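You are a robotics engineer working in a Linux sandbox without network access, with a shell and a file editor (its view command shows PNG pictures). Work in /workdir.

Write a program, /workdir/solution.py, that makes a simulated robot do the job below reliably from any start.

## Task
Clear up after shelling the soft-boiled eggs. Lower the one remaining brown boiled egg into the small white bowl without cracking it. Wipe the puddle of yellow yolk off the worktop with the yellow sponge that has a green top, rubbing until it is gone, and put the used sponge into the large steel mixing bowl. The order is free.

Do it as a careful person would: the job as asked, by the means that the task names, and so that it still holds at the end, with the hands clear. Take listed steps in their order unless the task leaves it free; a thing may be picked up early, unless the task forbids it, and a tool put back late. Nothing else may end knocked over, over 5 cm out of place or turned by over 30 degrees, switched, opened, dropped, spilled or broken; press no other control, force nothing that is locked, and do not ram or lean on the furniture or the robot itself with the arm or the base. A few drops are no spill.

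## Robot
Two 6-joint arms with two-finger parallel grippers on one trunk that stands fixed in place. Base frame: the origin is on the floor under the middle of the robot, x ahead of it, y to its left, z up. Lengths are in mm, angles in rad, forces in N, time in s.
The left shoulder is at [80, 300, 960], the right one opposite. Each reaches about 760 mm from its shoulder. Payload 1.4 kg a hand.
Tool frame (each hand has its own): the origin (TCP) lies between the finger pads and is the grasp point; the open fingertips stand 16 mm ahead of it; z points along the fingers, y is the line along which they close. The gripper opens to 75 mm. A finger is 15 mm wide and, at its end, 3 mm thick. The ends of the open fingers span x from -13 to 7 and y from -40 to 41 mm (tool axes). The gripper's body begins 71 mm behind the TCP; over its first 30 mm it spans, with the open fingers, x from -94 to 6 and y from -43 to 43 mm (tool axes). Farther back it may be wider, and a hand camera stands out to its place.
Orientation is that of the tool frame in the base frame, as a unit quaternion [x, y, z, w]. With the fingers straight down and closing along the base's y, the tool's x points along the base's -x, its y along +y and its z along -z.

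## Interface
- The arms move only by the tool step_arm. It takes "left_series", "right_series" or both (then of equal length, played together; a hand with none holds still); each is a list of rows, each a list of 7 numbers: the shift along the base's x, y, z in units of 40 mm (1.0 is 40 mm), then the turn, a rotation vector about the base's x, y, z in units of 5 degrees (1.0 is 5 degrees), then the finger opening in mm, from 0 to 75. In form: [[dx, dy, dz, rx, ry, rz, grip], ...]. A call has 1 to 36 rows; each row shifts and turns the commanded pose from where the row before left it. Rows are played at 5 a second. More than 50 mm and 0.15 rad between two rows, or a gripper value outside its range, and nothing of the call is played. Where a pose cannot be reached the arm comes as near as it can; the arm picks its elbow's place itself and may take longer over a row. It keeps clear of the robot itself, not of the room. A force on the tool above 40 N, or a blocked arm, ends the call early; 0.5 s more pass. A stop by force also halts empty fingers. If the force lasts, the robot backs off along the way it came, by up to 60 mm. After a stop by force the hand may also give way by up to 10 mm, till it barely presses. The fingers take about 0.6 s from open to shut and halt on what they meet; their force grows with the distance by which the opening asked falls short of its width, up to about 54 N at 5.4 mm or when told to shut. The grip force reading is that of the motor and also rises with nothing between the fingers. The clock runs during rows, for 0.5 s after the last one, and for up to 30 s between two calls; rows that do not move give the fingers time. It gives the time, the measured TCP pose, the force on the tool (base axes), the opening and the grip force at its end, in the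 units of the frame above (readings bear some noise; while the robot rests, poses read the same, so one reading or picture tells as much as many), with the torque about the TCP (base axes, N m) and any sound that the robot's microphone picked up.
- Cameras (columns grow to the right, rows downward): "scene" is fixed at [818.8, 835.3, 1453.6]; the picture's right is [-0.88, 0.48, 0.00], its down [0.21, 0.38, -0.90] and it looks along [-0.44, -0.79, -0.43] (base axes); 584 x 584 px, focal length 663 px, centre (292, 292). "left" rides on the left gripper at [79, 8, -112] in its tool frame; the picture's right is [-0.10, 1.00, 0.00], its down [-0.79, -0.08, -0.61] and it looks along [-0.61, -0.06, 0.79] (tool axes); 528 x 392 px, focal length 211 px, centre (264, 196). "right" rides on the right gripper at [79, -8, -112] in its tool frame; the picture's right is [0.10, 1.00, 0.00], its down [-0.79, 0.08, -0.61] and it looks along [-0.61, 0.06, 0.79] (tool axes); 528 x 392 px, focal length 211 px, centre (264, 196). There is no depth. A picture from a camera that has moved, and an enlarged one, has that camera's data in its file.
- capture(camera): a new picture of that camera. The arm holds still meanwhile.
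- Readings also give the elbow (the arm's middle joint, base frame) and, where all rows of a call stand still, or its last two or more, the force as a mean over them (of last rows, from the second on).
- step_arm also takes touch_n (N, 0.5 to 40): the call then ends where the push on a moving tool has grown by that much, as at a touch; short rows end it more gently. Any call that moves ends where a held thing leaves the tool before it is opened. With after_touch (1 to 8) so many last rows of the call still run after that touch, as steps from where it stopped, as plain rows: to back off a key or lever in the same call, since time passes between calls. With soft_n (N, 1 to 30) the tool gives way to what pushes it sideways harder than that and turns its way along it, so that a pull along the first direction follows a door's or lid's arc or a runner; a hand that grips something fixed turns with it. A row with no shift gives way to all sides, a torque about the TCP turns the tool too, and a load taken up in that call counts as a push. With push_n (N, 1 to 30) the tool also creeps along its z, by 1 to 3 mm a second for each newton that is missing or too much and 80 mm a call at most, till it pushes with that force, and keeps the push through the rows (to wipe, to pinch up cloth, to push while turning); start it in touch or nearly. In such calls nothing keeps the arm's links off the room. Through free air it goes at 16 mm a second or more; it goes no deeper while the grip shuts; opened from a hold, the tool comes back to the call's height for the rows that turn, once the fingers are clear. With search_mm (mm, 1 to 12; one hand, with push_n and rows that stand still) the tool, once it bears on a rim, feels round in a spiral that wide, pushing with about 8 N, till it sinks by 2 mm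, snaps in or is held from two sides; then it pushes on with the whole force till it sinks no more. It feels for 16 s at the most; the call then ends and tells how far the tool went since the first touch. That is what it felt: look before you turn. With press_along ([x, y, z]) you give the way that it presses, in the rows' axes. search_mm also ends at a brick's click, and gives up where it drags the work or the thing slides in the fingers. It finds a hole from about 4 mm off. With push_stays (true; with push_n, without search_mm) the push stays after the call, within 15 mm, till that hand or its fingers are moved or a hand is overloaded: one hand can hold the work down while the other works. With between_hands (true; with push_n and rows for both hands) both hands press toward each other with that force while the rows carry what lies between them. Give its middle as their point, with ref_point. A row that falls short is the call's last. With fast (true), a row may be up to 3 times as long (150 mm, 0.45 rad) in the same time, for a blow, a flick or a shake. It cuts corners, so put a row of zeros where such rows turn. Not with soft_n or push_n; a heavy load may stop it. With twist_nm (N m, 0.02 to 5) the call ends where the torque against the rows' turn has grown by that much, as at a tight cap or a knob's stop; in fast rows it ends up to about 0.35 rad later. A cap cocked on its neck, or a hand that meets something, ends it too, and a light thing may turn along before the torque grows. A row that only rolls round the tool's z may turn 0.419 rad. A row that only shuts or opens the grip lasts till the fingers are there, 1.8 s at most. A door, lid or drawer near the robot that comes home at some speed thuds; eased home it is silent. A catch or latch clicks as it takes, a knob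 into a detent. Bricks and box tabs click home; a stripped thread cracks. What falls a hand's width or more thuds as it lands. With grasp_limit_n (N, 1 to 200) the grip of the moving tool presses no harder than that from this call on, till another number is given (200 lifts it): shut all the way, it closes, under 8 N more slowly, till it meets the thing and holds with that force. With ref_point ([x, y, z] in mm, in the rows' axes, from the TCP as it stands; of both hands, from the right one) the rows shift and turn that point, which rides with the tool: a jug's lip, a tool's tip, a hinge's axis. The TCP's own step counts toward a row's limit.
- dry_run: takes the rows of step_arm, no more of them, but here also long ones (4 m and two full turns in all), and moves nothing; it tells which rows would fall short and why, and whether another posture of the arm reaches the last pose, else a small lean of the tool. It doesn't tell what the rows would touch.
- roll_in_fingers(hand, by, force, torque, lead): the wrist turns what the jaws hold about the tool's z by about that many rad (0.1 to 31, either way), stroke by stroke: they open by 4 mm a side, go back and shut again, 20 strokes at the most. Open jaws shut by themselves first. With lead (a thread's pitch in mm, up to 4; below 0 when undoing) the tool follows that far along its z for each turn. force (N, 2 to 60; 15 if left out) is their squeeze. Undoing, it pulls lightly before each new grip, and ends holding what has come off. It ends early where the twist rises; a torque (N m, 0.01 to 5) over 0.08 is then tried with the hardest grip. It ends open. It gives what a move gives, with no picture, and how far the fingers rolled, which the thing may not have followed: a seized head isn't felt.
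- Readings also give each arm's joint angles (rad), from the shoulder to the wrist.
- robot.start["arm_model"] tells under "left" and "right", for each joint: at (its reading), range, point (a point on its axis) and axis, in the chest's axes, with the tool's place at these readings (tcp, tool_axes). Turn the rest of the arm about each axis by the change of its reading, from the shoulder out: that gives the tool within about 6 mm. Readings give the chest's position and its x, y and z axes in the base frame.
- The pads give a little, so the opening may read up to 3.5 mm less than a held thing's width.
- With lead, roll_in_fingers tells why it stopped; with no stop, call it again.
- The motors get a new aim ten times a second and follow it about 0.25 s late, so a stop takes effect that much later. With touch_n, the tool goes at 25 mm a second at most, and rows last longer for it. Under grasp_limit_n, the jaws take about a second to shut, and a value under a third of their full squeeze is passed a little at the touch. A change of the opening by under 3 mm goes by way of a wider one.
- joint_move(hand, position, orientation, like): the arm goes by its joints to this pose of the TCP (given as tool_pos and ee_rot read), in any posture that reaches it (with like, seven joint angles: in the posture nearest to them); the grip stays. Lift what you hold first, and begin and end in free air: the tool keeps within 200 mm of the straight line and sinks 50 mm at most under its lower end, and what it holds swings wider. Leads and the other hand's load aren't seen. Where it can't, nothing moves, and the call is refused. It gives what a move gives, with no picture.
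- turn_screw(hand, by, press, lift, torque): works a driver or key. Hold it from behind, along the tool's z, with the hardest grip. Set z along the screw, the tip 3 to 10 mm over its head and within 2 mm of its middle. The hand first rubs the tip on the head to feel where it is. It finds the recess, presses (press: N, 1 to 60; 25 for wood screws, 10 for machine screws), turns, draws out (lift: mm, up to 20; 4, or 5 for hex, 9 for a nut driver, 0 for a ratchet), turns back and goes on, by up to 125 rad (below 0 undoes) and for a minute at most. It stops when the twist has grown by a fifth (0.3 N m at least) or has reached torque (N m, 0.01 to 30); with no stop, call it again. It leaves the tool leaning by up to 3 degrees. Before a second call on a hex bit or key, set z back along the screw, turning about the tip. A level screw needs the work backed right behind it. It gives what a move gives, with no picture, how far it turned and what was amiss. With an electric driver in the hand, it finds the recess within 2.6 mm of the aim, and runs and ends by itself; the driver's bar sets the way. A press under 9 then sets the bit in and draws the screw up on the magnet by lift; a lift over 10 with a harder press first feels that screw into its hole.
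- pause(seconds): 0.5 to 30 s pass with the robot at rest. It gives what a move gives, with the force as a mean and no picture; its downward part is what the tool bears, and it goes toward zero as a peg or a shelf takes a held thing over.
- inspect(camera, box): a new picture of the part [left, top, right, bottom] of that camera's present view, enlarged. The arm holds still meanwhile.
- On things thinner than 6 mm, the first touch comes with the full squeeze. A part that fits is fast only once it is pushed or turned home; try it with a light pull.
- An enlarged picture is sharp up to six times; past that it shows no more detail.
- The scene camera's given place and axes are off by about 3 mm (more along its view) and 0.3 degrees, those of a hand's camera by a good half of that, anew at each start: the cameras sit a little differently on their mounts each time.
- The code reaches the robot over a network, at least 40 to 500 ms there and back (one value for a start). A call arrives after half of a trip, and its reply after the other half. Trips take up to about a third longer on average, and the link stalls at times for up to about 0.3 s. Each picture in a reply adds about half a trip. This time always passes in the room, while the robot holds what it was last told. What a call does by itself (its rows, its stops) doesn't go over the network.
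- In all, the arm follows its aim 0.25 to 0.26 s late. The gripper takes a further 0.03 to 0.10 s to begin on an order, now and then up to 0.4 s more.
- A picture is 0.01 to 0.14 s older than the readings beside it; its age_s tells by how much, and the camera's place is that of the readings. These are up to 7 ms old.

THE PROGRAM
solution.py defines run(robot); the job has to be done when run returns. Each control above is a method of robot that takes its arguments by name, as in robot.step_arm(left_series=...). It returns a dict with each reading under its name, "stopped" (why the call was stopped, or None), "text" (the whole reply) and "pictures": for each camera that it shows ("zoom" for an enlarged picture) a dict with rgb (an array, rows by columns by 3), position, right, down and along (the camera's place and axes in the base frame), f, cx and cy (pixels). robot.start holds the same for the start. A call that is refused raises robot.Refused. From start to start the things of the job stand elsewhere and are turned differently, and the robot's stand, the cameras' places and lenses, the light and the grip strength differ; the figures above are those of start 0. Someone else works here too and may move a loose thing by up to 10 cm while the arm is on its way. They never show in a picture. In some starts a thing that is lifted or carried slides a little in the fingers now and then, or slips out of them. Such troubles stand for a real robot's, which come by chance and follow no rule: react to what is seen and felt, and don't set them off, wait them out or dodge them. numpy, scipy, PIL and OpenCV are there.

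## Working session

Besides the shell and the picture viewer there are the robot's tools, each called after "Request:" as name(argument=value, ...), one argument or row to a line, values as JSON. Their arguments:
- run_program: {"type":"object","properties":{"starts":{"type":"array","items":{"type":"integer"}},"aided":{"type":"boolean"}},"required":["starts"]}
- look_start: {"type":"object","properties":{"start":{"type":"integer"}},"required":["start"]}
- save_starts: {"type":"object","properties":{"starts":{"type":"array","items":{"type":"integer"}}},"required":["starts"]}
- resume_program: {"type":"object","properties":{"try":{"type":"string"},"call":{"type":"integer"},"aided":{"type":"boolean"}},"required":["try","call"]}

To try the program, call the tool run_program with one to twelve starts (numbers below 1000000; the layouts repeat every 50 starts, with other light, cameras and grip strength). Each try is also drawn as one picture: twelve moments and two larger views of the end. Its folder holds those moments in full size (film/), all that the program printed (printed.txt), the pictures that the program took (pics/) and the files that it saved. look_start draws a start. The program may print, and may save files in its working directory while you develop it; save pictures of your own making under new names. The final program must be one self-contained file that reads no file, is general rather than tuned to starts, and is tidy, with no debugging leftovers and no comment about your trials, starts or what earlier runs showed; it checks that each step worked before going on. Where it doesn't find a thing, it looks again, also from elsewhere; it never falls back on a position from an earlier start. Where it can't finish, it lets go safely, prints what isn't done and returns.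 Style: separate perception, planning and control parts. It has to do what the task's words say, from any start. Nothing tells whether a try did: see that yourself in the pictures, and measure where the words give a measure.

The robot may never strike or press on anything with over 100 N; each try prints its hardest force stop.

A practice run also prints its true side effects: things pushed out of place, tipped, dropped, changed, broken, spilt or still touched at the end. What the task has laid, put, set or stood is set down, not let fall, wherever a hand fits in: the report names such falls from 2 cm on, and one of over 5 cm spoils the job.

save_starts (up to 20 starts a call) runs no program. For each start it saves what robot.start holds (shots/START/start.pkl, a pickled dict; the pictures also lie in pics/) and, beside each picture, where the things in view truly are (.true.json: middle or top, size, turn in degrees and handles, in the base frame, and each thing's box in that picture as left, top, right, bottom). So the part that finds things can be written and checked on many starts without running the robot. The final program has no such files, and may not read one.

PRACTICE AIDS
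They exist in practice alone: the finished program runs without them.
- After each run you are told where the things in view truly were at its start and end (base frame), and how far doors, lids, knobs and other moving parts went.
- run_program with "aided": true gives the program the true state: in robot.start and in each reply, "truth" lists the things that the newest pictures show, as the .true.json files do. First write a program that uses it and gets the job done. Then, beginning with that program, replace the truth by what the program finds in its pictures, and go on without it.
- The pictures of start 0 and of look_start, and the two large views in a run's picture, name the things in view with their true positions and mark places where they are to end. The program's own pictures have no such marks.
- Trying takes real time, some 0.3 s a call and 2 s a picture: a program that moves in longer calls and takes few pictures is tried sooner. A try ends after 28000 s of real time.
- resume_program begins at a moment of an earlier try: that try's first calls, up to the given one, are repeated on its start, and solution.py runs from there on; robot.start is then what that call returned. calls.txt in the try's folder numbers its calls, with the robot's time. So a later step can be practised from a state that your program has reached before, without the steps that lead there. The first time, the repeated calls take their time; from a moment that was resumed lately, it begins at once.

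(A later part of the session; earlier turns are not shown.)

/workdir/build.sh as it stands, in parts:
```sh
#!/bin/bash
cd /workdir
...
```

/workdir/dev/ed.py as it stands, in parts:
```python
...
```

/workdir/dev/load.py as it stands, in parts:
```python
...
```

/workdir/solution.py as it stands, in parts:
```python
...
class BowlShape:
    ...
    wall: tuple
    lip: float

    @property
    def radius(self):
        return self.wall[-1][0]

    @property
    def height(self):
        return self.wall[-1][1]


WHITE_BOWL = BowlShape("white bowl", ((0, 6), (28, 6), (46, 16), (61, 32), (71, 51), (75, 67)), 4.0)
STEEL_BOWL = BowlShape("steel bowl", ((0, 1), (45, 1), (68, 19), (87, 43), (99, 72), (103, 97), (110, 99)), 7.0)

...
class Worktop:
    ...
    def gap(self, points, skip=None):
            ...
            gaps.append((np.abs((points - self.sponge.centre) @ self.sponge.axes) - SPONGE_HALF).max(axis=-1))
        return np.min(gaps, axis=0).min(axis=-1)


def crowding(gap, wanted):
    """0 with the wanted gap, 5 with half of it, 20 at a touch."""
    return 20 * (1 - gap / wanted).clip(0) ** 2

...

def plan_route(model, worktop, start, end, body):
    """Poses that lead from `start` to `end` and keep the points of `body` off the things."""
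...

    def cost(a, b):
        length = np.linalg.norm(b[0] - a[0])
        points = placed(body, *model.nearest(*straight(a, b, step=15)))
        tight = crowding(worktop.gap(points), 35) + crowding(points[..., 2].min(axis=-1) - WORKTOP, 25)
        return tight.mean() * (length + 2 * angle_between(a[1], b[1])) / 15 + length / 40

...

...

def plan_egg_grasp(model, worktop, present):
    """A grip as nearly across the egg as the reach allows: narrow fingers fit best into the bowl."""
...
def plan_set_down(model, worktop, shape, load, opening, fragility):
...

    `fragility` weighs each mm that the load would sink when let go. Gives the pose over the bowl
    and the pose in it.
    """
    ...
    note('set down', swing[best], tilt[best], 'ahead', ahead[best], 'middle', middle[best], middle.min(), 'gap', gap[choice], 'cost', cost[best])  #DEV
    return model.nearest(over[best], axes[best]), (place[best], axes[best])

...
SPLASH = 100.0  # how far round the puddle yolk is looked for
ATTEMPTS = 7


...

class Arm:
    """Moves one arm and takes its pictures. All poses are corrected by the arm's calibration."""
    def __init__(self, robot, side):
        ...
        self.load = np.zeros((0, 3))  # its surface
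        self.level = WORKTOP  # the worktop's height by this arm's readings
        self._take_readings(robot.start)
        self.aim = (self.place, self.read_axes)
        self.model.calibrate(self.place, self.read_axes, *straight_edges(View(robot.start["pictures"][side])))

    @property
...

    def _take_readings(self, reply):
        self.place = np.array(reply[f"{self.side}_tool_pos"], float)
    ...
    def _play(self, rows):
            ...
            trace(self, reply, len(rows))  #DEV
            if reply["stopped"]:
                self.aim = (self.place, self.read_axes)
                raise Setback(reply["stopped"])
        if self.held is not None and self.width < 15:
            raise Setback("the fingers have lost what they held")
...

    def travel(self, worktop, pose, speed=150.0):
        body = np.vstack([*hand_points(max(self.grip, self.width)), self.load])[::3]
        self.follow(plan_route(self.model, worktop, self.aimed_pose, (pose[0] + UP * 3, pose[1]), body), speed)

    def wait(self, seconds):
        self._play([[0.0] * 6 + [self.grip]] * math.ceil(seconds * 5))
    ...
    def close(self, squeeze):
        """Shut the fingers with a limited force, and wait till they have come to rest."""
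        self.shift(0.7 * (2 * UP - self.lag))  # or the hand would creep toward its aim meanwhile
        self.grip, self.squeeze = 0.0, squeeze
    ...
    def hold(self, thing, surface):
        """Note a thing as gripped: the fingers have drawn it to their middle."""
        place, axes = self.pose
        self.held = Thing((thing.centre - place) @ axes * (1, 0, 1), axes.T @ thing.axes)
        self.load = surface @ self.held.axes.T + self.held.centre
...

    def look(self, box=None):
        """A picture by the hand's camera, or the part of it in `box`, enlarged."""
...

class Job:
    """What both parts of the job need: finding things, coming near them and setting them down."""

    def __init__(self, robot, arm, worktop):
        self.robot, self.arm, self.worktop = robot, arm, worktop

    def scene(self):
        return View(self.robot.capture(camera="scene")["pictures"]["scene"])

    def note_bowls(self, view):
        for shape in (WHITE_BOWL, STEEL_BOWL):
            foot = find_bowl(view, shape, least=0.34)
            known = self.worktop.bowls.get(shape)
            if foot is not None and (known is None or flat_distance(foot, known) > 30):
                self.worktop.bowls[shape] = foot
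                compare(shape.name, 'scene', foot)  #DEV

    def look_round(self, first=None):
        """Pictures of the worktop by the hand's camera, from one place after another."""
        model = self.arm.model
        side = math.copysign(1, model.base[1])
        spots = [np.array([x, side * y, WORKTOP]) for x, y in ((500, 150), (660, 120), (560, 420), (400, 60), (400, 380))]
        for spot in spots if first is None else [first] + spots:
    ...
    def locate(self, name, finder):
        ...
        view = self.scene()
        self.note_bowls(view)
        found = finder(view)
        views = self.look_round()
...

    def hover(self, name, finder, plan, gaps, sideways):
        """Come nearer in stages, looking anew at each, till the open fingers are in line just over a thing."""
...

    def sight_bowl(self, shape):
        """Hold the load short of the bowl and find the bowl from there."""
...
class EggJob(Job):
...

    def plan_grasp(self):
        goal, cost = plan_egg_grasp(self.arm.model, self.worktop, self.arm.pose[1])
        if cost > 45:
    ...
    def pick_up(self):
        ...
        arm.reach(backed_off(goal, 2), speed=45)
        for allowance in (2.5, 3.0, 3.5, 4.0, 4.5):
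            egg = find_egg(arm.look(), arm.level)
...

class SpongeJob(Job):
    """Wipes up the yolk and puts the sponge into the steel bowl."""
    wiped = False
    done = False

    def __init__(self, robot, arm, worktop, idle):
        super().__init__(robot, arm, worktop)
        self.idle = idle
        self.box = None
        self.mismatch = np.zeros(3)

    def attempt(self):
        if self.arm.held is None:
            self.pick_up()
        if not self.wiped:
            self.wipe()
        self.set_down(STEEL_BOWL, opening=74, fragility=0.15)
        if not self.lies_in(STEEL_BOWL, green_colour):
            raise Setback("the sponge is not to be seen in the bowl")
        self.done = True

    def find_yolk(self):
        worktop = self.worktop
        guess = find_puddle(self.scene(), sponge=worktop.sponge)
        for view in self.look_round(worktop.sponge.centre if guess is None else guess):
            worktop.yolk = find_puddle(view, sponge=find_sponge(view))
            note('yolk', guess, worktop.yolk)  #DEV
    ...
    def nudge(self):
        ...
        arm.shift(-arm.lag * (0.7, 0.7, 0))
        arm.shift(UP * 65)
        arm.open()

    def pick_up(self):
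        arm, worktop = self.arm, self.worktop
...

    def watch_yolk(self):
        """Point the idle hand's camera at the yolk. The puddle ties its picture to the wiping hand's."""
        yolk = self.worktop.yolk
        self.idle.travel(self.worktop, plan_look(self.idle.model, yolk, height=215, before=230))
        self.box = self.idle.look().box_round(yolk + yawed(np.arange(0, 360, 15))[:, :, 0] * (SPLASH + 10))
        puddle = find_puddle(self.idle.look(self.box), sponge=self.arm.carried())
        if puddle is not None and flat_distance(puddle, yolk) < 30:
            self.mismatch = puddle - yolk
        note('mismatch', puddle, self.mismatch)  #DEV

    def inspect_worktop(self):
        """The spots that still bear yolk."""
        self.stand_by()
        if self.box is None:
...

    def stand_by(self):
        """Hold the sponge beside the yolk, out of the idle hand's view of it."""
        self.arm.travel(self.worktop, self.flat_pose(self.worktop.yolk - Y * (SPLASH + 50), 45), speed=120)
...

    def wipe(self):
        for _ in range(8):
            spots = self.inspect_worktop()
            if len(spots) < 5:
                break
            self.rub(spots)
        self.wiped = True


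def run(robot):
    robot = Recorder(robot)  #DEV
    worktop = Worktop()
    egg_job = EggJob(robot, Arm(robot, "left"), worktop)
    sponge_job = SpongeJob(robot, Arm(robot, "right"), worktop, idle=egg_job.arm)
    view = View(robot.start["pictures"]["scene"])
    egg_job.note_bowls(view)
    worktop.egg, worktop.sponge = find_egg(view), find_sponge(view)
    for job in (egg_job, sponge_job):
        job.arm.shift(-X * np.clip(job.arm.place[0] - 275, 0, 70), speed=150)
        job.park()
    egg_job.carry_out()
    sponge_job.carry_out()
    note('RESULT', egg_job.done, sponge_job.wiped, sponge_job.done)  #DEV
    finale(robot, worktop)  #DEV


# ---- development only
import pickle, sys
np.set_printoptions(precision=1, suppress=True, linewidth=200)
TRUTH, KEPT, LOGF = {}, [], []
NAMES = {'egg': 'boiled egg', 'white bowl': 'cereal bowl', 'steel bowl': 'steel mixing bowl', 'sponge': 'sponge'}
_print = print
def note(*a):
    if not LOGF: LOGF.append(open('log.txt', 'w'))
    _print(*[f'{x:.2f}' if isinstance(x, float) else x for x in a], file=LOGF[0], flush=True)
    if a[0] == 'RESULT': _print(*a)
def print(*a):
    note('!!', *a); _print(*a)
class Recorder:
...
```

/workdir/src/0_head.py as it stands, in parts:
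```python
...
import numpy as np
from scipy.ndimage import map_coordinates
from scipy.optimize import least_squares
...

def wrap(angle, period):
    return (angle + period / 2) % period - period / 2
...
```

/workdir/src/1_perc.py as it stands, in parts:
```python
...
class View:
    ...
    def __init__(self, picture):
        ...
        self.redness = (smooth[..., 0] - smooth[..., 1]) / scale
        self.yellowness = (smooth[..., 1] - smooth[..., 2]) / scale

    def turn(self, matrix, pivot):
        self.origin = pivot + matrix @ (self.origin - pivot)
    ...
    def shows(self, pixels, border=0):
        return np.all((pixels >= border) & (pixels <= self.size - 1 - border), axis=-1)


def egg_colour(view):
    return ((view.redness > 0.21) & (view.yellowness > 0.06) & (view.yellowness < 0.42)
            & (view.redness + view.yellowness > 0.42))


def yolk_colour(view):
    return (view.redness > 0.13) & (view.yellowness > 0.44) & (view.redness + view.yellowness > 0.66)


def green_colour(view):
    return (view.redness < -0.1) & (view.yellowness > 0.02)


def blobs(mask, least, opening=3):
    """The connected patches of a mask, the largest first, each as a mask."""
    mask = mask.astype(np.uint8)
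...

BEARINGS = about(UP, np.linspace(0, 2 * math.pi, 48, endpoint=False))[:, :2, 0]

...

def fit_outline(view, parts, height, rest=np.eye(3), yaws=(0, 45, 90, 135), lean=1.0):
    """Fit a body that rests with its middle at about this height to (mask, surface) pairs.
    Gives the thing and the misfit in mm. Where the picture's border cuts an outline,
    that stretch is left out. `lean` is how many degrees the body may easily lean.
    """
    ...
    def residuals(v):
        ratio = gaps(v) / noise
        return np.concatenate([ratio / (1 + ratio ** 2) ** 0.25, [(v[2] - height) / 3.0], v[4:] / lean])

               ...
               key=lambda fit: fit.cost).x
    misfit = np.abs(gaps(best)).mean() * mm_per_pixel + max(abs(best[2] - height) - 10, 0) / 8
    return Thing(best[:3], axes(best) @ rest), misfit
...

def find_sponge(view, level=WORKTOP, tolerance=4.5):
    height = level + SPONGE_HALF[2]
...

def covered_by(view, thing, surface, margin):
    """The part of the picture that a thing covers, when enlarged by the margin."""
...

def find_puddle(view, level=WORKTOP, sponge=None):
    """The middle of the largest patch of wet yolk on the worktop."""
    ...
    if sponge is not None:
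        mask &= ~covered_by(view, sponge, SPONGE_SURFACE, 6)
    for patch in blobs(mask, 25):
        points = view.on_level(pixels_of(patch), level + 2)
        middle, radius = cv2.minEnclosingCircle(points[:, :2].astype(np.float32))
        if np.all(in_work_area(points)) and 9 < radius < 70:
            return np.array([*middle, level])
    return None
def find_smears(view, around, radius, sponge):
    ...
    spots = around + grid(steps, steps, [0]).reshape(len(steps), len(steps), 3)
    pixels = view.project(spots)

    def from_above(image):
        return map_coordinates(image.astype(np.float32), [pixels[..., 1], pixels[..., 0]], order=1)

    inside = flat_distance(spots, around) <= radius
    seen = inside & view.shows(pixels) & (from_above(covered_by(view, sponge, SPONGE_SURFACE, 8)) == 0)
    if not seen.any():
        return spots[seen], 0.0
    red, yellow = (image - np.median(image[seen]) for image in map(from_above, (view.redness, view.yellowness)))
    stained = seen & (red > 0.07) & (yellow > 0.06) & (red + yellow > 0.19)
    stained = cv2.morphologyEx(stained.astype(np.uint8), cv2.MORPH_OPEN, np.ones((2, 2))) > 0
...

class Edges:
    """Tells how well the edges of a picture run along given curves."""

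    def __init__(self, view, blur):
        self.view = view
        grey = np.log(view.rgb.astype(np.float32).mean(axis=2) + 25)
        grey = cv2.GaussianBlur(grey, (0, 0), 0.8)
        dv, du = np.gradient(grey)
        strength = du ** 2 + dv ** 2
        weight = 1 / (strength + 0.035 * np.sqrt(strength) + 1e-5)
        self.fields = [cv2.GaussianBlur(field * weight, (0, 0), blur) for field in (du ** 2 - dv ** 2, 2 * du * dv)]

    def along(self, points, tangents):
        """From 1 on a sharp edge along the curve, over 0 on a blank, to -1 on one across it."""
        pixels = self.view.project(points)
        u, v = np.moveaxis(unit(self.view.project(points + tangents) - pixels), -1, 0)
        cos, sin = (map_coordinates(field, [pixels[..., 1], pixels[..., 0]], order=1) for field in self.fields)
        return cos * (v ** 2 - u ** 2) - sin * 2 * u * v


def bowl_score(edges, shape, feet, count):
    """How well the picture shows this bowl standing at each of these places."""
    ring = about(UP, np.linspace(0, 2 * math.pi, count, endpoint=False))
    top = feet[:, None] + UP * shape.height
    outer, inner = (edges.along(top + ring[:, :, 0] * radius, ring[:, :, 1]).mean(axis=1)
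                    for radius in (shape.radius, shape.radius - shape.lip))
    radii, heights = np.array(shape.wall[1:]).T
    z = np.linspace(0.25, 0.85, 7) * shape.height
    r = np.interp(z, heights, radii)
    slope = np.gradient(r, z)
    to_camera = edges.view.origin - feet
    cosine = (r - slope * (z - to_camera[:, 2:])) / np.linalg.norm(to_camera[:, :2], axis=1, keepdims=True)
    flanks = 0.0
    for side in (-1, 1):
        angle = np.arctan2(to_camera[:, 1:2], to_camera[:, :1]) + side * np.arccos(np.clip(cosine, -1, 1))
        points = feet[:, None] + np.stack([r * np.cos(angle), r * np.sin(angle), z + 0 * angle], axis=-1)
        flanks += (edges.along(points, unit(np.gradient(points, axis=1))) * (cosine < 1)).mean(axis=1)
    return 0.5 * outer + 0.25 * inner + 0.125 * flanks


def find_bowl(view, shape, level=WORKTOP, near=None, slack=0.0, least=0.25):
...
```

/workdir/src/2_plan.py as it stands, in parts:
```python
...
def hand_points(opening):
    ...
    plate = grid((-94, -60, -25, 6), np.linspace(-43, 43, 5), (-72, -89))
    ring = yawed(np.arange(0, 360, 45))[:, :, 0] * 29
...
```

View /workdir/m.png

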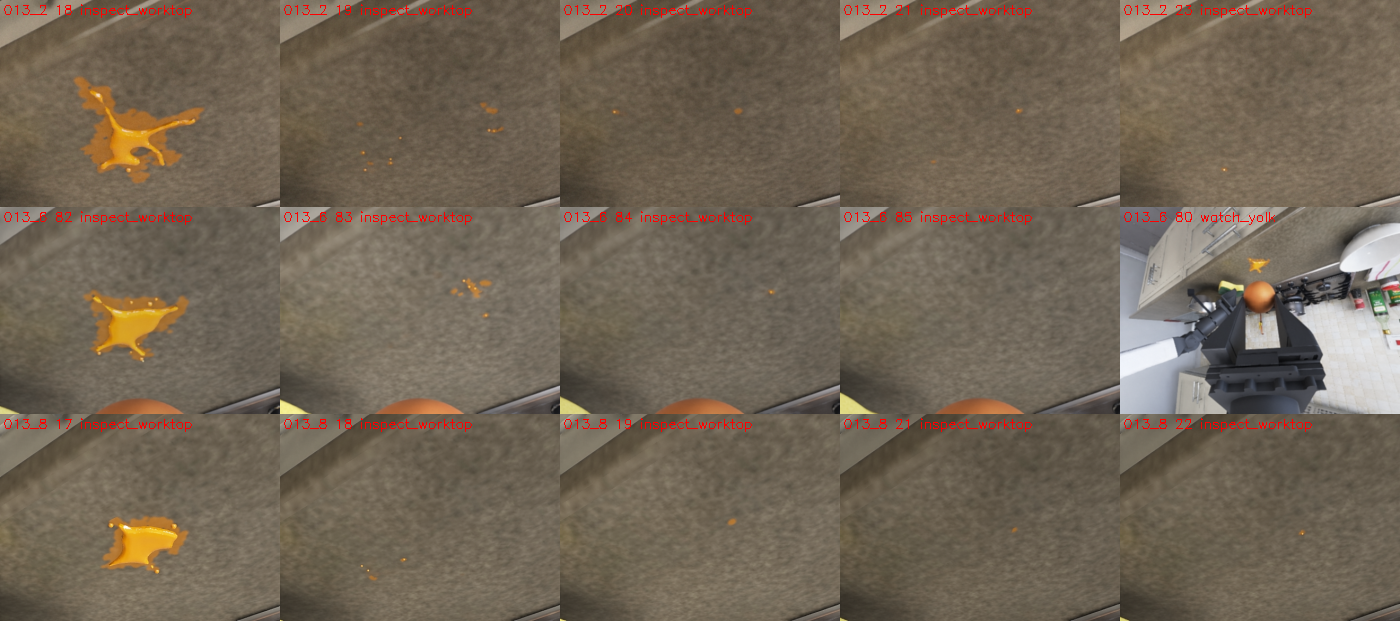

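```bash
cd /workdir && cp -r src src_013 && cat > /tmp/e1.py <<'E'
exec(open('/workdir/dev/ed.py').read())
sub(PE,'''        self.yellowness = (smooth[..., 1] - smooth[..., 2]) / scale
''','''        self.yellowness = (smooth[..., 1] - smooth[..., 2]) / scale
        self.clear = np.ones(self.value.shape, bool)  # not hidden by the camera's own hand or its load
''')
sub(PE,'''        return np.all((pixels >= border) & (pixels <= self.size - 1 - border), axis=-1)
''','''        return np.all((pixels >= border) & (pixels <= self.size - 1 - border), axis=-1)

    def sees(self, points):
        """1 for each point that is in plain view, else 0."""
        return sample(self.clear, self.project(points))

    def silhouette(self, points):
        """The part of the picture that the convex hull of these points covers."""
        points = points[(points - self.origin) @ self.axes[2] > 20]
        mask = np.zeros(self.value.shape, np.uint8)
        if len(points):
            cv2.fillConvexPoly(mask, cv2.convexHull(self.project(points).round().astype(np.int32)), 1)
        return mask > 0


def sample(image, pixels):
    return map_coordinates(image, [pixels[..., 1], pixels[..., 0]], output=np.float32, order=1)
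''')
between(PE,'def covered_by(','def find_puddle','''def covered_by(view, sponge, margin):
    """The part of the picture that the sponge covers, when enlarged by the margin."""
    return view.silhouette((SPONGE_SURFACE + margin * np.sign(SPONGE_SURFACE)) @ sponge.axes.T + sponge.centre)


''')
sub(PE,'covered_by(view, sponge, SPONGE_SURFACE, 6)','covered_by(view, sponge, 6)')
sub(PE,'''        middle, radius = cv2.minEnclosingCircle(points[:, :2].astype(np.float32))
        if np.all(in_work_area(points)) and 9 < radius < 70:
            return np.array([*middle, level])''','''        _, radius = cv2.minEnclosingCircle(points[:, :2].astype(np.float32))
        if np.all(in_work_area(points)) and 9 < radius < 85:
            return np.array([*np.median(points[:, :2], axis=0), level])''')
between(PE,'''    pixels = view.project(spots)

    def from_above''','''    stained = seen &''','''    pixels = view.project(spots)
    inside = flat_distance(spots, around) <= radius
    seen = inside & (sample(view.clear & ~covered_by(view, sponge, 8), pixels) > 0.99)
    if not seen.any():
        return spots[seen], 0.0
    red, yellow = (sample(image, pixels) for image in (view.redness, view.yellowness))
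    red, yellow = red - np.median(red[seen]), yellow - np.median(yellow[seen])
''')
between(PE,'class Edges:',None,'''class Edges:
    """Tells how well the edges of a picture run along given curves."""

    def __init__(self, view, blur):
        self.view = view
        grey = np.log(view.rgb.astype(np.float32).mean(axis=2) + 25)
        grey = cv2.GaussianBlur(grey, (0, 0), 0.8)
        dv, du = np.gradient(grey)
        strength = du ** 2 + dv ** 2
        weight = view.clear / (strength + 0.035 * np.sqrt(strength) + 1e-5)
        self.fields = [cv2.GaussianBlur(field * weight, (0, 0), blur) for field in (du ** 2 - dv ** 2, 2 * du * dv)]
        self.clutter = cv2.GaussianBlur(np.abs(grey - cv2.GaussianBlur(grey, (0, 0), 2.0)), (0, 0), 1.0) * view.clear

    def along(self, points, tangents):
        """From 1 on a sharp edge along the curve, over 0 on a blank, to -1 on one across it."""
        pixels = self.view.project(points)
        u, v = np.moveaxis(unit(self.view.project(points + tangents) - pixels), -1, 0)
        cos, sin = (sample(field, pixels) for field in self.fields)
        return cos * (v ** 2 - u ** 2) - sin * 2 * u * v


def bowl_flanks(view, shape, feet):
    """The two curves along which the camera sees the wall end, for a bowl at each of these places."""
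    radii, heights = np.array(shape.wall[1:]).T
    z = np.linspace(0.25, 0.85, 7) * shape.height
    r = np.interp(z, heights, radii)
    x, y, height = (view.origin - feet).T[..., None, None]
    cosine = (r - np.gradient(r, z) * (z - height)) / np.maximum(np.hypot(x, y), 1)
    angle = np.arctan2(y, x) + np.array([[-1], [1]]) * np.arccos(np.clip(cosine, -1, 1))
    return feet[:, None, None] + np.stack([r * np.cos(angle), r * np.sin(angle), z + 0 * angle], axis=-1), cosine < 1


def bowl_score(edges, shape, feet, count):
    """How well the picture shows this bowl at each of these places: an unbroken rim round a smooth inside."""
    ring = circle(count)
    top = feet[:, None] + UP * shape.height
    outer, inner = (edges.along(top + ring * radius, np.cross(UP, ring))
                    for radius in (shape.radius, shape.radius - shape.lip))
    unbroken = minimum_filter1d(np.maximum(outer, inner), 1 + count // 14, mode="wrap").clip(0)
    in_view = edges.view.sees(top + ring * shape.radius).mean(axis=1)
    rim = (0.35 * unbroken + 0.3 * outer + 0.15 * inner).mean(axis=1) / np.maximum(in_view, 0.6)
    points, exposed = bowl_flanks(edges.view, shape, feet)
    flanks = (edges.along(points, unit(np.gradient(points, axis=2))) * exposed).mean(axis=(1, 2))
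    mouth = top + ring * np.resize((0.3, 0.8, 0.55, 0.7), count)[:, None] * (shape.radius - shape.lip)
    clutter = (sample(edges.clutter, edges.view.project(mouth)).mean(axis=1)
               / np.maximum(edges.view.sees(mouth).mean(axis=1), 0.1))
    return rim + 0.2 * flanks - 2 * clutter


def find_bowl(view, shape, near, within, level=WORKTOP, slack=0.0):
    """The middle of the bowl's foot. `slack` is how far its height may differ from the level."""
    steps = np.arange(-within, within + 1, 6)
    feet = grid(near[0] + steps, near[1] + steps, [level])
    top = feet + UP * shape.height
    feet = feet[in_work_area(feet) & view.shows(view.project(top), -80) & (unit(view.origin - top)[:, 2] > 0.2)]
    if not len(feet):
        return None
    rough = bowl_score(Edges(view, 2.2), shape, feet, 36)
    edges, found = Edges(view, 0.7), []
    for _ in range(4):
        foot = feet[rough.argmax()]
        rough[flat_distance(feet, foot) < 20] = -1
        for step in (3.5, 1.5, 0.6):
            steps = np.arange(-3, 4) * step
            tries = foot + grid(steps, steps, steps if slack else [0])
            tries = tries[np.abs(tries[:, 2] - level) <= slack]
            scores = bowl_score(edges, shape, tries, 92)
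            foot = tries[scores.argmax()]
        found.append((scores.max(), foot))
    score, foot = max(found, key=lambda entry: entry[0])
    note(shape.name, float(score), float(max([s for s, f in found if flat_distance(f, foot) > 25], default=0)))  #DEV
    return foot if score > 0.24 else None


def share_in_bowl(view, mask, shape, foot):
    """How much of a bowl's mouth a colour mask fills."""
    mouth = view.silhouette(foot + UP * shape.height + circle(36) * (shape.radius - shape.lip))
    return (mask & mouth).sum() / max(mouth.sum(), 1)


# ---- The room's straight edges, which show how a hand's camera is truly turned

def straight_edges(view):
    """For each straight edge in a hand's picture, the normal of its plane of sight and a weight."""
    grey = cv2.createCLAHE(3.0, (4, 4)).apply(cv2.cvtColor(view.rgb, cv2.COLOR_RGB2GRAY))
    lines = cv2.createLineSegmentDetector().detect(grey)[0]
    ends = np.zeros((0, 2, 2)) if lines is None else lines.reshape(-1, 2, 2).astype(float)
    length = np.linalg.norm(ends[:, 0] - ends[:, 1], axis=1)
    usable = (sample(view.clear, ends.mean(axis=1)) > 0.5) & (length > 14)
    rays = view.rays(ends[usable])
    return unit(np.cross(rays[:, 0], rays[:, 1])), np.minimum(length[usable], 60) / 30


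''')
sub(H,'import map_coordinates','import map_coordinates, minimum_filter1d')
sub(H,'''def wrap(''','''def circle(count):
    """Evenly spaced points on the level unit circle."""
    return yawed(np.arange(count) * 360 / count)[:, :, 0]


def wrap(''')
sub(PE,'BEARINGS = about(UP, np.linspace(0, 2 * math.pi, 48, endpoint=False))[:, :2, 0]','BEARINGS = circle(48)[:, :2]')
sub(PL,'yawed(np.arange(0, 360, 45))[:, :, 0] * 29','circle(8) * 29')
# in-hand egg
sub(PE,'yaws=(0, 45, 90, 135), lean=1.0):','yaws=(0, 45, 90, 135), lean=1.0, give=3.0):')
sub(PE,'''that stretch is left out. `lean` is how many degrees the body may easily lean.''','''that stretch is left out. The body may easily lean by `lean` degrees from its `rest`
    attitude, and be off that height by `give`.''')
sub(PE,'[(v[2] - height) / 3.0]','[(v[2] - height) / give]')
sub(PE,'abs(best[2] - height) - 10, 0)','abs(best[2] - height) - 3.3 * give, 0)')
sub(PE,'''def find_sponge(''','''def find_held_egg(view, expected):
    """The egg in the fingers of the hand that took the picture."""
    where = view.silhouette(EGG_SURFACE @ expected.axes.T + expected.centre)
    mask = max(egg_patches(view), key=lambda patch: (patch & where).sum(), default=None)
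    if mask is None or (mask & where).sum() < 0.3 * where.sum():
        return None
    egg, misfit = fit_outline(view, [(mask, EGG_SURFACE)], expected.centre[2], expected.axes, yaws=(0,), lean=8, give=8)
    note('held egg misfit', misfit)  #DEV
    return egg if misfit < 1.0 else None


def find_sponge(''')
E
python3 /tmp/e1.py
cat > dev/bt4.py <<'E'
exec(open('/workdir/dev/load.py').read())
import time
NM={WHITE_BOWL:'cereal bowl',STEEL_BOWL:'steel mixing bowl'}
LAST=[]
def note(*a): LAST[:]=a
def mkview(p):
    v=View(p); P,A=p['pose']
    v.clear&=~grown(v.silhouette(placed(np.vstack(hand_points(p['width'])),P,A)),6)
    th=None
    if p['held']:
        th=Thing(P+A@p['held'][0],A@p['held'][1])
        v.clear&=~grown(v.silhouette((EGG_SURFACE if p['side']=='left' else SPONGE_SURFACE)@th.axes.T+th.centre),6)
    return v,th
if sys.argv[1]=='scene':
  for s in NM:
    out=[]
    for i in range(40):
        st,T=shot(i); v=View(st['pictures']['scene']); c=np.array(T[NM[s]]['centre'])
        t=time.time(); f=find_bowl(v,s,np.array([565,330*np.sign(c[1])]),300); t=time.time()-t
        out.append(f"{i}:{LAST[1]:.2f}/{LAST[2]:.2f} "+('--' if f is None else f'{flat_distance(f,c):.0f}'))
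    print(s.name,' '.join(out),t)
if sys.argv[1]=='hand':
    for d in sorted(glob.glob('runs/01[03]_*')):
        cnt={}; out=[]
        for f in sorted(glob.glob(d+'/view*.pkl')):
            p=pickle.load(open(f,'rb'))
            if p['tag'] not in('sight_bowl','set_down','lies_in','look_round'): continue
            k=(p['tag'],p['side']); cnt[k]=cnt.get(k,0)+1
            if cnt[k]>(6 if 'start9' in d else 3): continue
            s=WHITE_BOWL if p['side']=='left' else STEEL_BOWL; c=np.array(p['truth'][NM[s]]['centre'])
            v,th=mkview(p); LAST[:]=[0,0,0]
            g=find_bowl(v,s,np.array([565,330*np.sign(c[1])]),300,p['level'],8)
            out.append(f"{f[-6:-4]}{p['side'][0]}{p['tag'][:2]}:{LAST[1]:.2f}/{LAST[2]:.2f} "+('--' if g is None else f'{flat_distance(g,c):.0f}'))
        print(d[5:],' '.join(out))
if sys.argv[1]=='egg':
    for d in sorted(glob.glob('runs/01[03]_*')):
        out=[]
        for f in sorted(glob.glob(d+'/view*.pkl')):
            p=pickle.load(open(f,'rb'))
            if p['side']!='left' or not p['held'] or p['rgb'].shape[1]!=528 or p['f']>300: continue
            if len(out)>2 and int(f[-6:-4])%8: continue
            v,th=mkview(p); P,A=p['pose']; e=find_held_egg(v,th)
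            if not out: out.append(str(p['held'][0]))
            out.append(f"{None if e is None else (e.centre-P)@A} m{LAST[1]:.2f} w{p['width']}")
        print(d[5:],' '.join(out))
E
export OMP_NUM_THREADS=1; python3 dev/bt4.py scene > /tmp/a & python3 dev/bt4.py hand >/tmp/b; wait; cat /tmp/a /tmp/b; python3 dev/bt4.py egg
```

```text
white bowl 0:0.56/0.19 3 1:0.56/0.26 7 2:0.53/0.11 1 3:0.45/0.23 4 4:0.47/0.13 17 5:0.51/0.17 5 6:0.51/0.14 7 7:0.55/0.13 1 8:0.60/0.00 3 9:0.62/0.18 4 10:0.39/0.16 2 11:0.58/0.26 8 12:0.47/0.15 8 13:0.54/0.14 2 14:0.60/0.14 5 15:0.55/0.14 3 16:0.53/0.14 4 17:0.59/0.12 10 18:0.52/0.11 3 19:0.56/0.14 5 20:0.55/0.15 4 21:0.51/0.19 16 22:0.62/0.13 8 23:0.53/0.22 9 24:0.54/0.19 13 25:0.60/0.22 6 26:0.59/0.15 12 27:0.64/0.11 8 28:0.60/0.19 3 29:0.53/0.12 8 30:0.50/0.16 26 31:0.50/0.25 23 32:0.49/0.15 5 33:0.53/0.17 2 34:0.60/0.16 6 35:0.57/0.27 15 36:0.52/0.12 12 37:0.52/0.25 12 38:0.51/0.16 6 39:0.58/0.24 10 0.5093982219696045
steel bowl 0:0.49/0.11 3 1:0.33/0.16 12 2:0.31/0.12 4 3:0.36/0.12 9 4:0.53/0.00 6 5:0.55/0.00 3 6:0.44/0.12 7 7:0.32/0.13 4 8:0.40/0.12 6 9:0.13/0.11 -- 10:0.28/0.10 5 11:0.48/0.00 2 12:0.36/0.08 15 13:0.42/0.11 3 14:0.39/0.10 19 15:0.37/0.08 5 16:0.38/0.09 8 17:0.41/0.15 18 18:0.47/0.09 8 19:0.32/0.11 17 20:0.30/0.10 14 21:0.46/0.00 7 22:0.43/0.09 20 23:0.51/0.00 4 24:0.47/0.00 5 25:0.37/0.13 10 26:0.38/0.11 31 27:0.38/0.10 15 28:0.29/0.16 12 29:0.52/0.00 6 30:0.55/0.00 16 31:0.53/0.00 3 32:0.33/0.09 7 33:0.38/0.00 2 34:0.30/0.08 27 35:0.52/0.00 8 36:0.39/0.17 14 37:0.51/0.00 5 38:0.33/0.15 14 39:0.27/0.15 19 0.3534669876098633
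010_start0 05lsi:0.50/0.19 6 06lse:0.46/0.23 5 07lli:0.51/0.22 4 08rlo:0.14/0.08 -- 21rsi:0.34/0.25 3 22rsi:0.52/0.15 2 23rse:0.45/0.16 1 24rli:0.46/0.17 7
010_start1 05lsi:0.56/0.25 1 06lse:0.51/0.24 1 07lli:0.52/0.25 1 08rlo:0.12/0.09 -- 23rsi:0.49/0.18 2 24rse:0.41/0.16 2 25rli:0.39/0.17 1
010_start3 05lsi:0.55/0.25 2 06lse:0.50/0.25 3 07lli:0.55/0.23 2 08rlo:0.30/0.15 6 22rsi:0.50/0.20 1 23rse:0.42/0.21 1 24rli:0.38/0.14 2
010_start4 05lsi:0.49/0.25 1 06lse:0.47/0.26 2 07lli:0.53/0.24 2 08rlo:0.13/0.12 -- 22rsi:0.51/0.16 6 23rse:0.41/0.14 6 24rli:0.41/0.17 14
013_start2 04lsi:0.45/0.22 6 05lse:0.34/0.22 6 06lli:0.30/0.22 17 07rlo:0.12/0.10 -- 25rsi:0.45/0.16 5 26rse:0.35/0.17 16 27rli:0.37/0.16 9
013_start5 05lsi:0.50/0.21 6 06lse:0.45/0.22 6 07lli:0.50/0.22 6 08rlo:0.14/0.10 -- 19rsi:0.46/0.24 6 20rse:0.34/0.23 12 21rli:0.42/0.21 4
013_start6 08lsi:0.51/0.26 2 09lse:0.19/0.16 -- 10lsi:0.26/0.22 55 11lsi:0.11/0.09 -- 14lse:0.22/0.18 -- 17lse:0.19/0.18 -- 72rlo:0.11/0.10 -- 86rsi:0.42/0.19 11 87rse:0.38/0.27 16 88rli:0.20/0.19 --
013_start7 05lsi:0.52/0.16 3 06lse:0.50/0.20 4 07lli:0.54/0.24 3 08rlo:0.14/0.11 -- 21rsi:0.49/0.20 5 22rse:0.36/0.19 12 23rli:0.35/0.19 18
013_start8 06lsi:0.54/0.24 3 07lse:0.53/0.24 5 08lli:0.56/0.24 4 09rlo:0.14/0.11 -- 24rsi:0.47/0.23 5 25rse:0.35/0.29 6 26rli:0.38/0.00 11
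013_start9 07lsi:0.45/0.20 2 08lse:0.46/0.21 3 09lli:0.52/0.21 3 10rlo:0.12/0.11 -- 24rlo:0.30/0.15 9 25rlo:0.17/0.00 -- 26rlo:0.25/0.14 9 27rlo:0.23/0.21 -- 28rlo:0.20/0.20 -- 29rsi:0.10/0.07 -- 30rsi:0.06/0.04 -- 33rsi:0.03/0.01 -- 34rsi:0.11/0.08 -- 35rsi:0.04/0.00 -- 36rsi:0.06/0.02 -- 39rse:0.03/0.03 -- 41rse:0.06/0.04 -- 43rse:0.06/0.03 -- 44rli:0.05/0.05 --
010_start0 [-0.2  0.   7.8] [-5.9  2.2 12.9] m0.32 w42.1 [-5.8  1.8 13.3] m0.31 w42.1
010_start1 [-3.1  0.   9.1] [-7.8  0.5 16.2] m0.35 w44.3 [-8.2  0.  16.6] m0.36 w44.3
010_start3 [-2.2  0.   8.7] [-5.2 -1.1 13.6] m0.27 w43.6 [-5.4 -1.1 14.1] m0.28 w43.6
010_start4 [-1.4  0.   8.4] [-3.9  0.2 11.3] m0.38 w42.6 [-4.3 -0.1 11.7] m0.33 w42.6
013_start2 [-2.9 -0.  19.3] [-8.6  4.8 17.8] m0.61 w39.7 [-5.2  0.1 23.1] m0.25 w39.7
013_start5 [-4.3  0.   9.3] [-7.8  1.3 14.1] m0.38 w43.6 [-8.2  1.5 14.5] m0.31 w43.6
013_start6 [0.9 0.  6.5] [-1.2  1.3  8. ] m0.65 w46.8 [-2.   0.6 17.8] m0.31 w46.8 [-1.   1.4  7.6] m0.65 w45.6 [-1.3  0.3 17.2] m0.32 w44.5 [ 0.3  1.  15. ] m0.37 w44.2 [3.7 1.5 8.2] m0.83 w43.1 [ 0.4  0.1 11.8] m0.35 w42.6 [ 7.3  0.5 11.6] m0.57 w42.3 [ 1.1  0.6 15.9] m0.82 w40.3 [ 0.4 -0.8 21.2] m0.27 w39.5
013_start7 [-0.2  0.  10.2] [-4.7  1.  16.2] m0.26 w42.4 [-4.4  0.9 16.3] m0.37 w42.4
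013_start8 [ 0.7  0.  10.1] [-2.1  1.3 14.8] m0.36 w46.5 [-2.8  0.2 15.5] m0.39 w46.5
013_start9 [ 1.5 -0.   8.5] [-1.1 -0.6 11.6] m0.38 w42.8 [-1.1 -1.  12.4] m0.34 w42.8
```

```bash
cd /workdir && cat > /tmp/e2.py <<'E'
exec(open('/workdir/dev/ed.py').read())
between(PE,'def find_held_egg(','def find_sponge(','')
sub(PE,'yaws=(0, 45, 90, 135), lean=1.0, give=3.0):','yaws=(0, 45, 90, 135), lean=1.0):')
sub(PE,'''The body may easily lean by `lean` degrees from its `rest`
    attitude, and be off that height by `give`.''','''The body may easily lean by `lean` degrees from its `rest` attitude.''')
sub(PE,'[(v[2] - height) / give]','[(v[2] - height) / 3.0]')
sub(PE,'3.3 * give, 0)','10, 0)')
sub(PE,'score > 0.24','score > shape.least_score')
sub(H,'''    lip: float
''','''    lip: float
    least_score: float  # that a picture has to give it
''')
sub(H,'(75, 67)), 4.0)','(75, 67)), 4.0, 0.32)')
sub(H,'(110, 99)), 7.0)','(110, 99)), 7.0, 0.24)')

sub(PL,'''        return np.min(gaps, axis=0).min(axis=-1)
''','''        return np.min(gaps, axis=0).min(axis=-1)

    def overhang(self, place):
        """How far a place may lie in front of the worktop, which surely reaches as near as the yolk."""
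        return 0 * place[..., 0] if self.yolk is None else (self.yolk[0] - 45 - place[..., 0]).clip(0)
''')
sub(PL,'def plan_route(model, worktop, start, end, body):','def plan_route(model, worktop, start, end, body, laden):')
sub(PL,'''        points = placed(body, *model.nearest(*straight(a, b, step=15)))
        tight = crowding(worktop.gap(points), 35) + crowding(points[..., 2].min(axis=-1) - WORKTOP, 25)
''','''        places, axes = model.nearest(*straight(a, b, step=15))
        points = placed(body, places, axes)
        tight = (crowding(worktop.gap(points), 35) + crowding(points[..., 2].min(axis=-1) - WORKTOP, 25)
                 + laden * worktop.overhang(places) / 50)
''')
sub(PL,'''def plan_egg_grasp(''','''def plan_bowl_look(model, worktop, shape, camera, body):
    """A pose from which the hand's camera (a view in the tool frame) sees the most of a bowl's rim."""
    top = worktop.bowls[shape] + UP * shape.height
    heading = model.bearing(top)
    before, above, tilt = grid(np.arange(0, 121, 15), np.arange(60, 131, 14), np.arange(14, 57, 3)).T
    place, axes = top + np.outer(above, UP) - np.outer(before, yawed(heading)[:, 0]), tool_axes(heading, tilt)
    rim = top + circle(24) * (shape.radius + np.resize((-8, 15), 24))[:, None]
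    hidden = 1 - camera.sees((rim - place[:, None]) @ axes).mean(axis=-1)
    steepness = unit(place + axes @ camera.origin - top)[:, 2]
    cost = (model.strain(place, axes) + crowding(worktop.gap(placed(body, place, axes)), 40) + 20 * hidden ** 2
            + 60 * (0.6 - steepness).clip(0) ** 2 + above / 40 + worktop.overhang(place) / 30)
    best = cost.argmin()
    note('bowl look', before[best], above[best], tilt[best], 'hidden', float(hidden[best]), 'steep', steepness[best], cost[best])  #DEV
    return model.nearest(place[best], axes[best])


def plan_egg_grasp(''')
sub(PL,'''Gives the pose over the bowl
    and the pose in it.''','''Gives the pose over the bowl,
    the pose in it, and how awkward that is.''')
sub(PL,'''    return model.nearest(over[best], axes[best]), (place[best], axes[best])''','''    return model.nearest(over[best], axes[best]), (place[best], axes[best]), cost[best]''')

# ---- control
sub(C,'''        self.level = WORKTOP  # the worktop's height by this arm's readings
''','''        self.taken_at = None  # the pose in which it was gripped
        self.level = WORKTOP  # the worktop's height by this arm's readings
''')
sub(C,'''        self.model.calibrate(self.place, self.read_axes, *straight_edges(View(robot.start["pictures"][side])))
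''','''        self.camera = self._view(robot.start["pictures"][side])  # in the tool frame
        self.camera.turn(self.pose[1].T, self.place)
        self.camera.origin -= self.place
''')
sub(C,'''    def _take_readings(''','''    @property
    def body(self):
        """Points on the hand and its load, in the tool frame."""
        return np.vstack([*hand_points(max(self.grip, self.width)), self.load])[::3]

    def _take_readings(''')
sub(C,'''            if reply["stopped"]:
                self.aim = (self.place, self.read_axes)
                raise Setback(reply["stopped"])
''','''            if reply["stopped"] or np.linalg.norm(self.lag) > 55:
                self.aim = (self.place, self.read_axes)
                raise Setback(reply["stopped"] or "the hand does not follow its aim")
''')
between(C,'    def travel(self','    def wait(','''    def travel(self, worktop, pose, speed=150.0):
        end = (pose[0] + UP * 3, pose[1])
        self.follow(plan_route(self.model, worktop, self.aimed_pose, end, self.body, self.held is not None), speed)

''')
sub(C,'self.shift(0.7 * (2 * UP - self.lag))','self.shift(-0.55 * self.lag)')
sub(C,'''        place, axes = self.pose
        self.held = Thing(''','''        place, axes = self.taken_at = self.pose
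        self.held = Thing(''')
between(C,'    def look(self, box=None):','class Job:','''    def _view(self, picture, whole=True):
        view = View(picture)
        for points in (np.vstack(hand_points(self.width)), self.load):
            view.clear &= ~grown(view.silhouette(placed(points, self.place, self.read_axes)), 6)
        if whole and (view.origin[2] > WORKTOP + 110 or not self.model.sightings):
            self.model.calibrate(self.place, self.read_axes, *straight_edges(view))
        view.turn(self.pose[1] @ self.read_axes.T, self.place)
        return view

    def look(self, box=None):
        """A picture by the hand's camera, or the part of it in `box`, enlarged."""
        if box is None:
            view = self._view(self.robot.capture(camera=self.side)["pictures"][self.side])
        else:
            view = self._view(self.robot.inspect(camera=self.side, box=box)["pictures"]["zoom"], whole=False)
        keep(self, view)  #DEV
        return view


''')
between(C,'class Job:','    def look_round(','''class Job:
    """What both parts of the job need: finding things, coming near them and setting them down in a bowl."""

    def __init__(self, robot, arm, worktop, bowl):
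        self.robot, self.arm, self.worktop, self.bowl = robot, arm, worktop, bowl
        self.done = False

    def scene(self):
        return View(self.robot.capture(camera="scene")["pictures"]["scene"])

    def search_bowl(self, view):
        """The bowl, anywhere in front of this arm."""
        return find_bowl(view, self.bowl, near=self.arm.model.base + X * 480, within=300)

    def note_bowl(self, view):
        foot, known = self.search_bowl(view), self.worktop.bowls.get(self.bowl)
        if foot is not None and (known is None or flat_distance(foot, known) > 30):
            self.worktop.bowls[self.bowl] = foot
            compare(self.bowl.name, 'scene', foot)  #DEV

''')
sub(C,'''        self.note_bowls(view)
        found = finder(view)''','''        self.note_bowl(view)
        found = finder(view)''')
sub(C,'''((500, 150), (660, 120), (560, 420), (400, 60), (400, 380))]''','''LOOKOUTS]''')
sub(C,'ATTEMPTS = 7\n','''LOOKOUTS = ((540, 220), (600, 420), (680, 120), (430, 60), (430, 380))  # for the left hand; mirrored for the right
ATTEMPTS, RUBBING_ROUNDS = 8, 12
''')
between(C,'    def sight_bowl(','    def plan_grasp(self):\n        goal, cost','''    def sight_bowl(self):
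        """Find the bowl from close by. Gives the picture, and how far the bowl was from its last known place."""
        arm, shape, bowls = self.arm, self.bowl, self.worktop.bowls
        for _ in range(4):
            arm.travel(self.worktop, plan_bowl_look(arm.model, self.worktop, shape, arm.camera, arm.body), speed=120)
            view = arm.look()
            foot = find_bowl(view, shape, bowls[shape], 140, arm.level, slack=8)
            compare(shape.name, 'hand', foot)  #DEV
            if foot is None:
                bowls[shape] = self.locate(shape.name, self.search_bowl)
                continue
            moved, bowls[shape] = flat_distance(foot, bowls[shape]), foot
            if moved < 40:
                return view, moved
        raise Setback(f"the {shape.name} could not be made out")

    def go_over_bowl(self, opening, fragility):
        """Bring the held thing over the bowl. Gives that pose and the one in which to let go."""
        arm, shape, bowls = self.arm, self.bowl, self.worktop.bowls
        for again in range(4):
            _, moved = self.sight_bowl()
            over, inside, cost = plan_set_down(arm.model, self.worktop, shape, arm.load, opening, fragility)
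            if cost > 120:
                raise Setback(f"the {shape.name} is out of reach")
            arm.reach(over, speed=90)
            foot = find_bowl(arm.look(), shape, bowls[shape], 110, arm.level, slack=8)
            compare(shape.name, 'over', foot)  #DEV
            if foot is not None and flat_distance(foot, bowls[shape]) < 18:
                return over, (inside[0] + 0.3 * (foot - bowls[shape]), inside[1])
            if again and moved < 8 and foot is None:  # too little of the rim shows from here
                return over, inside
        raise Setback(f"the {shape.name} does not keep still")

    def set_down(self, over, pose, opening):
        """Lower the held thing till it rests, let go, and draw the hand back."""
        arm, (place, axes) = self.arm, pose
        way_out = unit(over[0] - place)
        arm.reach((place + way_out * 45, axes), speed=60)
        arm.reach((place + way_out * 13, axes), speed=40)
        arm.settle((place + way_out * 13, axes), sideways=2.0, otherwise=6.0)
        arm.reach(pose, speed=18)
        arm.touch_down(place[2])
        note('down at', arm.place - place)  #DEV
        if np.linalg.norm(arm.place - place) > 25:
            raise Setback("the load did not come to rest where it should")
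        arm.shift(-0.3 * arm.lag)
        arm.open(opening)
        arm.follow([(place + way_out * 40, axes), (over[0] + UP * 8, over[1])], speed=60)

    def put_into_bowl(self, fragility):
        opening = self.release_opening()
        self.set_down(*self.go_over_bowl(opening, fragility), opening)

    def put_back(self):
        """Set the held thing down where it was taken from."""
        over = self.arm.model.nearest(*backed_off(self.arm.taken_at, 70))
        self.arm.travel(self.worktop, over, speed=100)
        self.set_down(over, self.arm.taken_at, self.release_opening())

    def lies_in_bowl(self, colour):
        """Whether a thing of this colour is to be seen in the bowl."""
        view, _ = self.sight_bowl()
        share = share_in_bowl(view, colour(view), self.bowl, self.worktop.bowls[self.bowl])
        note('share in', self.bowl.name, share)  #DEV
        return share > 0.015

    def recover(self):
        """After a setback: keep what is still held, else open; and rise clear."""
        arm = self.arm
        if arm.held is not None:
            arm.close(arm.squeeze)
        if arm.held is None or arm.width < 15:
            arm.open()
        arm.follow([(np.array([*arm.place[:2], max(arm.place[2], WORKTOP + 135)]), arm.pose[1])], speed=80)

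    def carry_out(self):
        for _ in range(ATTEMPTS):
            if succeeds(self.make_sure_of_bowl) and succeeds(self.attempt):
                self.done = True
                break
            succeeds(self.recover)
        if self.arm.held is not None and not succeeds(self.put_back):
            succeeds(self.recover)
            succeeds(self.put_back)
        succeeds(self.park)

    def make_sure_of_bowl(self):
        """An empty hand sees more, and no way is safe while the bowl's place is unknown."""
        if self.bowl not in self.worktop.bowls:
            self.worktop.bowls[self.bowl] = self.locate(self.bowl.name, self.search_bowl)


class EggJob(Job):
    """Lowers the egg into the white bowl."""

    def attempt(self):
        if self.arm.held is None:
            self.pick_up()
        self.put_into_bowl(fragility=0.5)
        if not self.lies_in_bowl(egg_colour):
            raise Setback("the egg is not to be seen in the bowl")

    def release_opening(self):
        return self.arm.width + 9

''')
sub(C,'''class Arm:''','''def succeeds(step):
    try:
        step()
    except Setback as setback:
        print(f"Setback: {setback}")
        return False
    return True


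class Arm:''')
between(C,'''        for allowance in (2.5,''','class SpongeJob','''        for slack in (6, 8, 11):
            self.straddle()
            arm.close(EGG_SQUEEZE)
            if not 36 < arm.width < 62:
                raise Setback("the fingers did not close on the egg")
            miss = self.egg_off_grip()
            note('egg held', miss + EGG_IN_TOOL)  #DEV
            if np.abs(miss).max() < slack:
                break
            arm.open()
        else:
            raise Setback("the fingers get no sure hold of the egg")
        arm.hold(worktop.egg, EGG_SURFACE[::5])
        arm.squeeze = EGG_HOLD
        worktop.egg = None
        arm.follow([backed_off(arm.aimed_pose, 45)], speed=50)

    def egg_off_grip(self):
        """How far the egg lies from its place between the fingers, in the tool's axes."""
        arm = self.arm
        egg = find_egg(arm.look(), arm.level)
        compare('egg', 'between', egg)  #DEV
        if egg is None or flat_distance(egg.centre, arm.place) > 25:
            raise Setback("the egg is not between the fingers")
        self.worktop.egg = egg
        return (egg.centre - arm.place) @ arm.pose[1] - EGG_IN_TOOL

    def straddle(self):
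        for allowance in (2.5, 3.0, 3.5, 4.0, 4.5):
            miss = self.egg_off_grip()
            note('egg in tool', miss + EGG_IN_TOOL)  #DEV
            if np.all(np.abs(miss) < (allowance, 5, allowance)):
                return
            self.arm.shift(0.8 * self.arm.pose[1] @ miss, speed=20)
        raise Setback("the fingers do not come to rest round the egg")


''')
between(C,'class SpongeJob','    def find_yolk','''class SpongeJob(Job):
    """Wipes up the yolk and puts the sponge into the steel bowl. The helper's hand watches the wiping."""

    def __init__(self, robot, arm, worktop, bowl, helper):
        super().__init__(robot, arm, worktop, bowl)
        self.helper = helper
        self.mismatch = None  # between the places at which the two hands see the same spot
        self.rounds_left = RUBBING_ROUNDS
        self.wiped = False

    def attempt(self):
        if self.arm.held is None:
            self.pick_up()
        if self.rounds_left and not self.wiped:
            try:
                self.wipe()
            finally:
                succeeds(self.helper.park)
        self.put_into_bowl(fragility=0.15)
        if not self.lies_in_bowl(green_colour):
            raise Setback("the sponge is not to be seen in the bowl")

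    def release_opening(self):
        return OPEN - 1

''')
sub(C,'''        arm.shift(UP * 65)
        arm.open()
''','''        arm.shift(UP * 65)
        arm.open()
        self.worktop.sponge = Thing(sponge.centre + shift, yawed(turn) @ sponge.axes)
''')
between(C,'    def watch_yolk(','    def stand_by(','''    def watch_yolk(self):
        """Point the helper's camera at the yolk. Gives the part of its picture to look at."""
        watcher, yolk = self.helper.arm, self.worktop.yolk
        watcher.travel(self.worktop, plan_look(watcher.model, yolk, height=215, before=230))
        box = watcher.look().box_round(yolk + circle(24) * (SPLASH + 10))
        if self.mismatch is None:
            puddle = find_puddle(watcher.look(box), sponge=self.arm.carried())
            same = puddle is not None and flat_distance(puddle, yolk) < 30
            self.mismatch = puddle - yolk if same else np.zeros(3)
            note('mismatch', puddle, self.mismatch)  #DEV
        return box

''')
sub(C,"out of the idle hand's view","out of the helper's view")
between(C,'    def wipe(self):',None,'''    def wipe(self):
        self.stand_by()
        box = self.watch_yolk()
        while True:
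            view = self.helper.arm.look(box)
            spots, seen = find_smears(view, self.worktop.yolk + self.mismatch, SPLASH, self.arm.carried())
            note('smears', len(spots), 'seen', seen)  #DEV
            if seen < 0.8:
                raise Setback("the place of the yolk is hidden")
            self.wiped = len(spots) < 5
            if self.wiped or not self.rounds_left:
                return
            self.rounds_left -= 1
            self.rub(spots - self.mismatch)
            self.stand_by()


def run(robot):
    robot = Recorder(robot)  #DEV
    worktop = Worktop()
    egg_job = EggJob(robot, Arm(robot, "left"), worktop, WHITE_BOWL)
    sponge_job = SpongeJob(robot, Arm(robot, "right"), worktop, STEEL_BOWL, helper=egg_job)
    jobs = (egg_job, sponge_job)
    view = View(robot.start["pictures"]["scene"])
    worktop.egg, worktop.sponge = find_egg(view), find_sponge(view)
    for job in jobs:
        job.note_bowl(view)
        succeeds(job.get_ready)
    for job in jobs:
        job.carry_out()
    for done, step in ((egg_job.done, "lowering the egg into the white bowl"),
                       (sponge_job.wiped, "wiping up the yolk"),
                       (sponge_job.done, "putting the sponge into the steel bowl")):
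        print(f"{'Done' if done else 'NOT done'}: {step}")
    note('RESULT', egg_job.done, sponge_job.wiped, sponge_job.done)  #DEV
    finale(robot, worktop)  #DEV
''')
sub(C,'''    def hover(self''','''    def get_ready(self):
        """Draw back from the worktop's edge, beside which the hand may hang, and rise over it."""
        self.arm.shift(-X * np.clip(self.arm.place[0] - 275, 0, 70), speed=150)
        self.park()

    def hover(self''')
sub(DV,'''    note('!!', *a); _print(*a)''','''    if not a[0].startswith('Done'): note('!!', *a); _print(*a)''')
E
python3 /tmp/e2.py && ./build.sh && python3 -m pyflakes solution.py 2>&1 | head
```

```text
1472 solution.py
python3.13: No module named pyflakes
```

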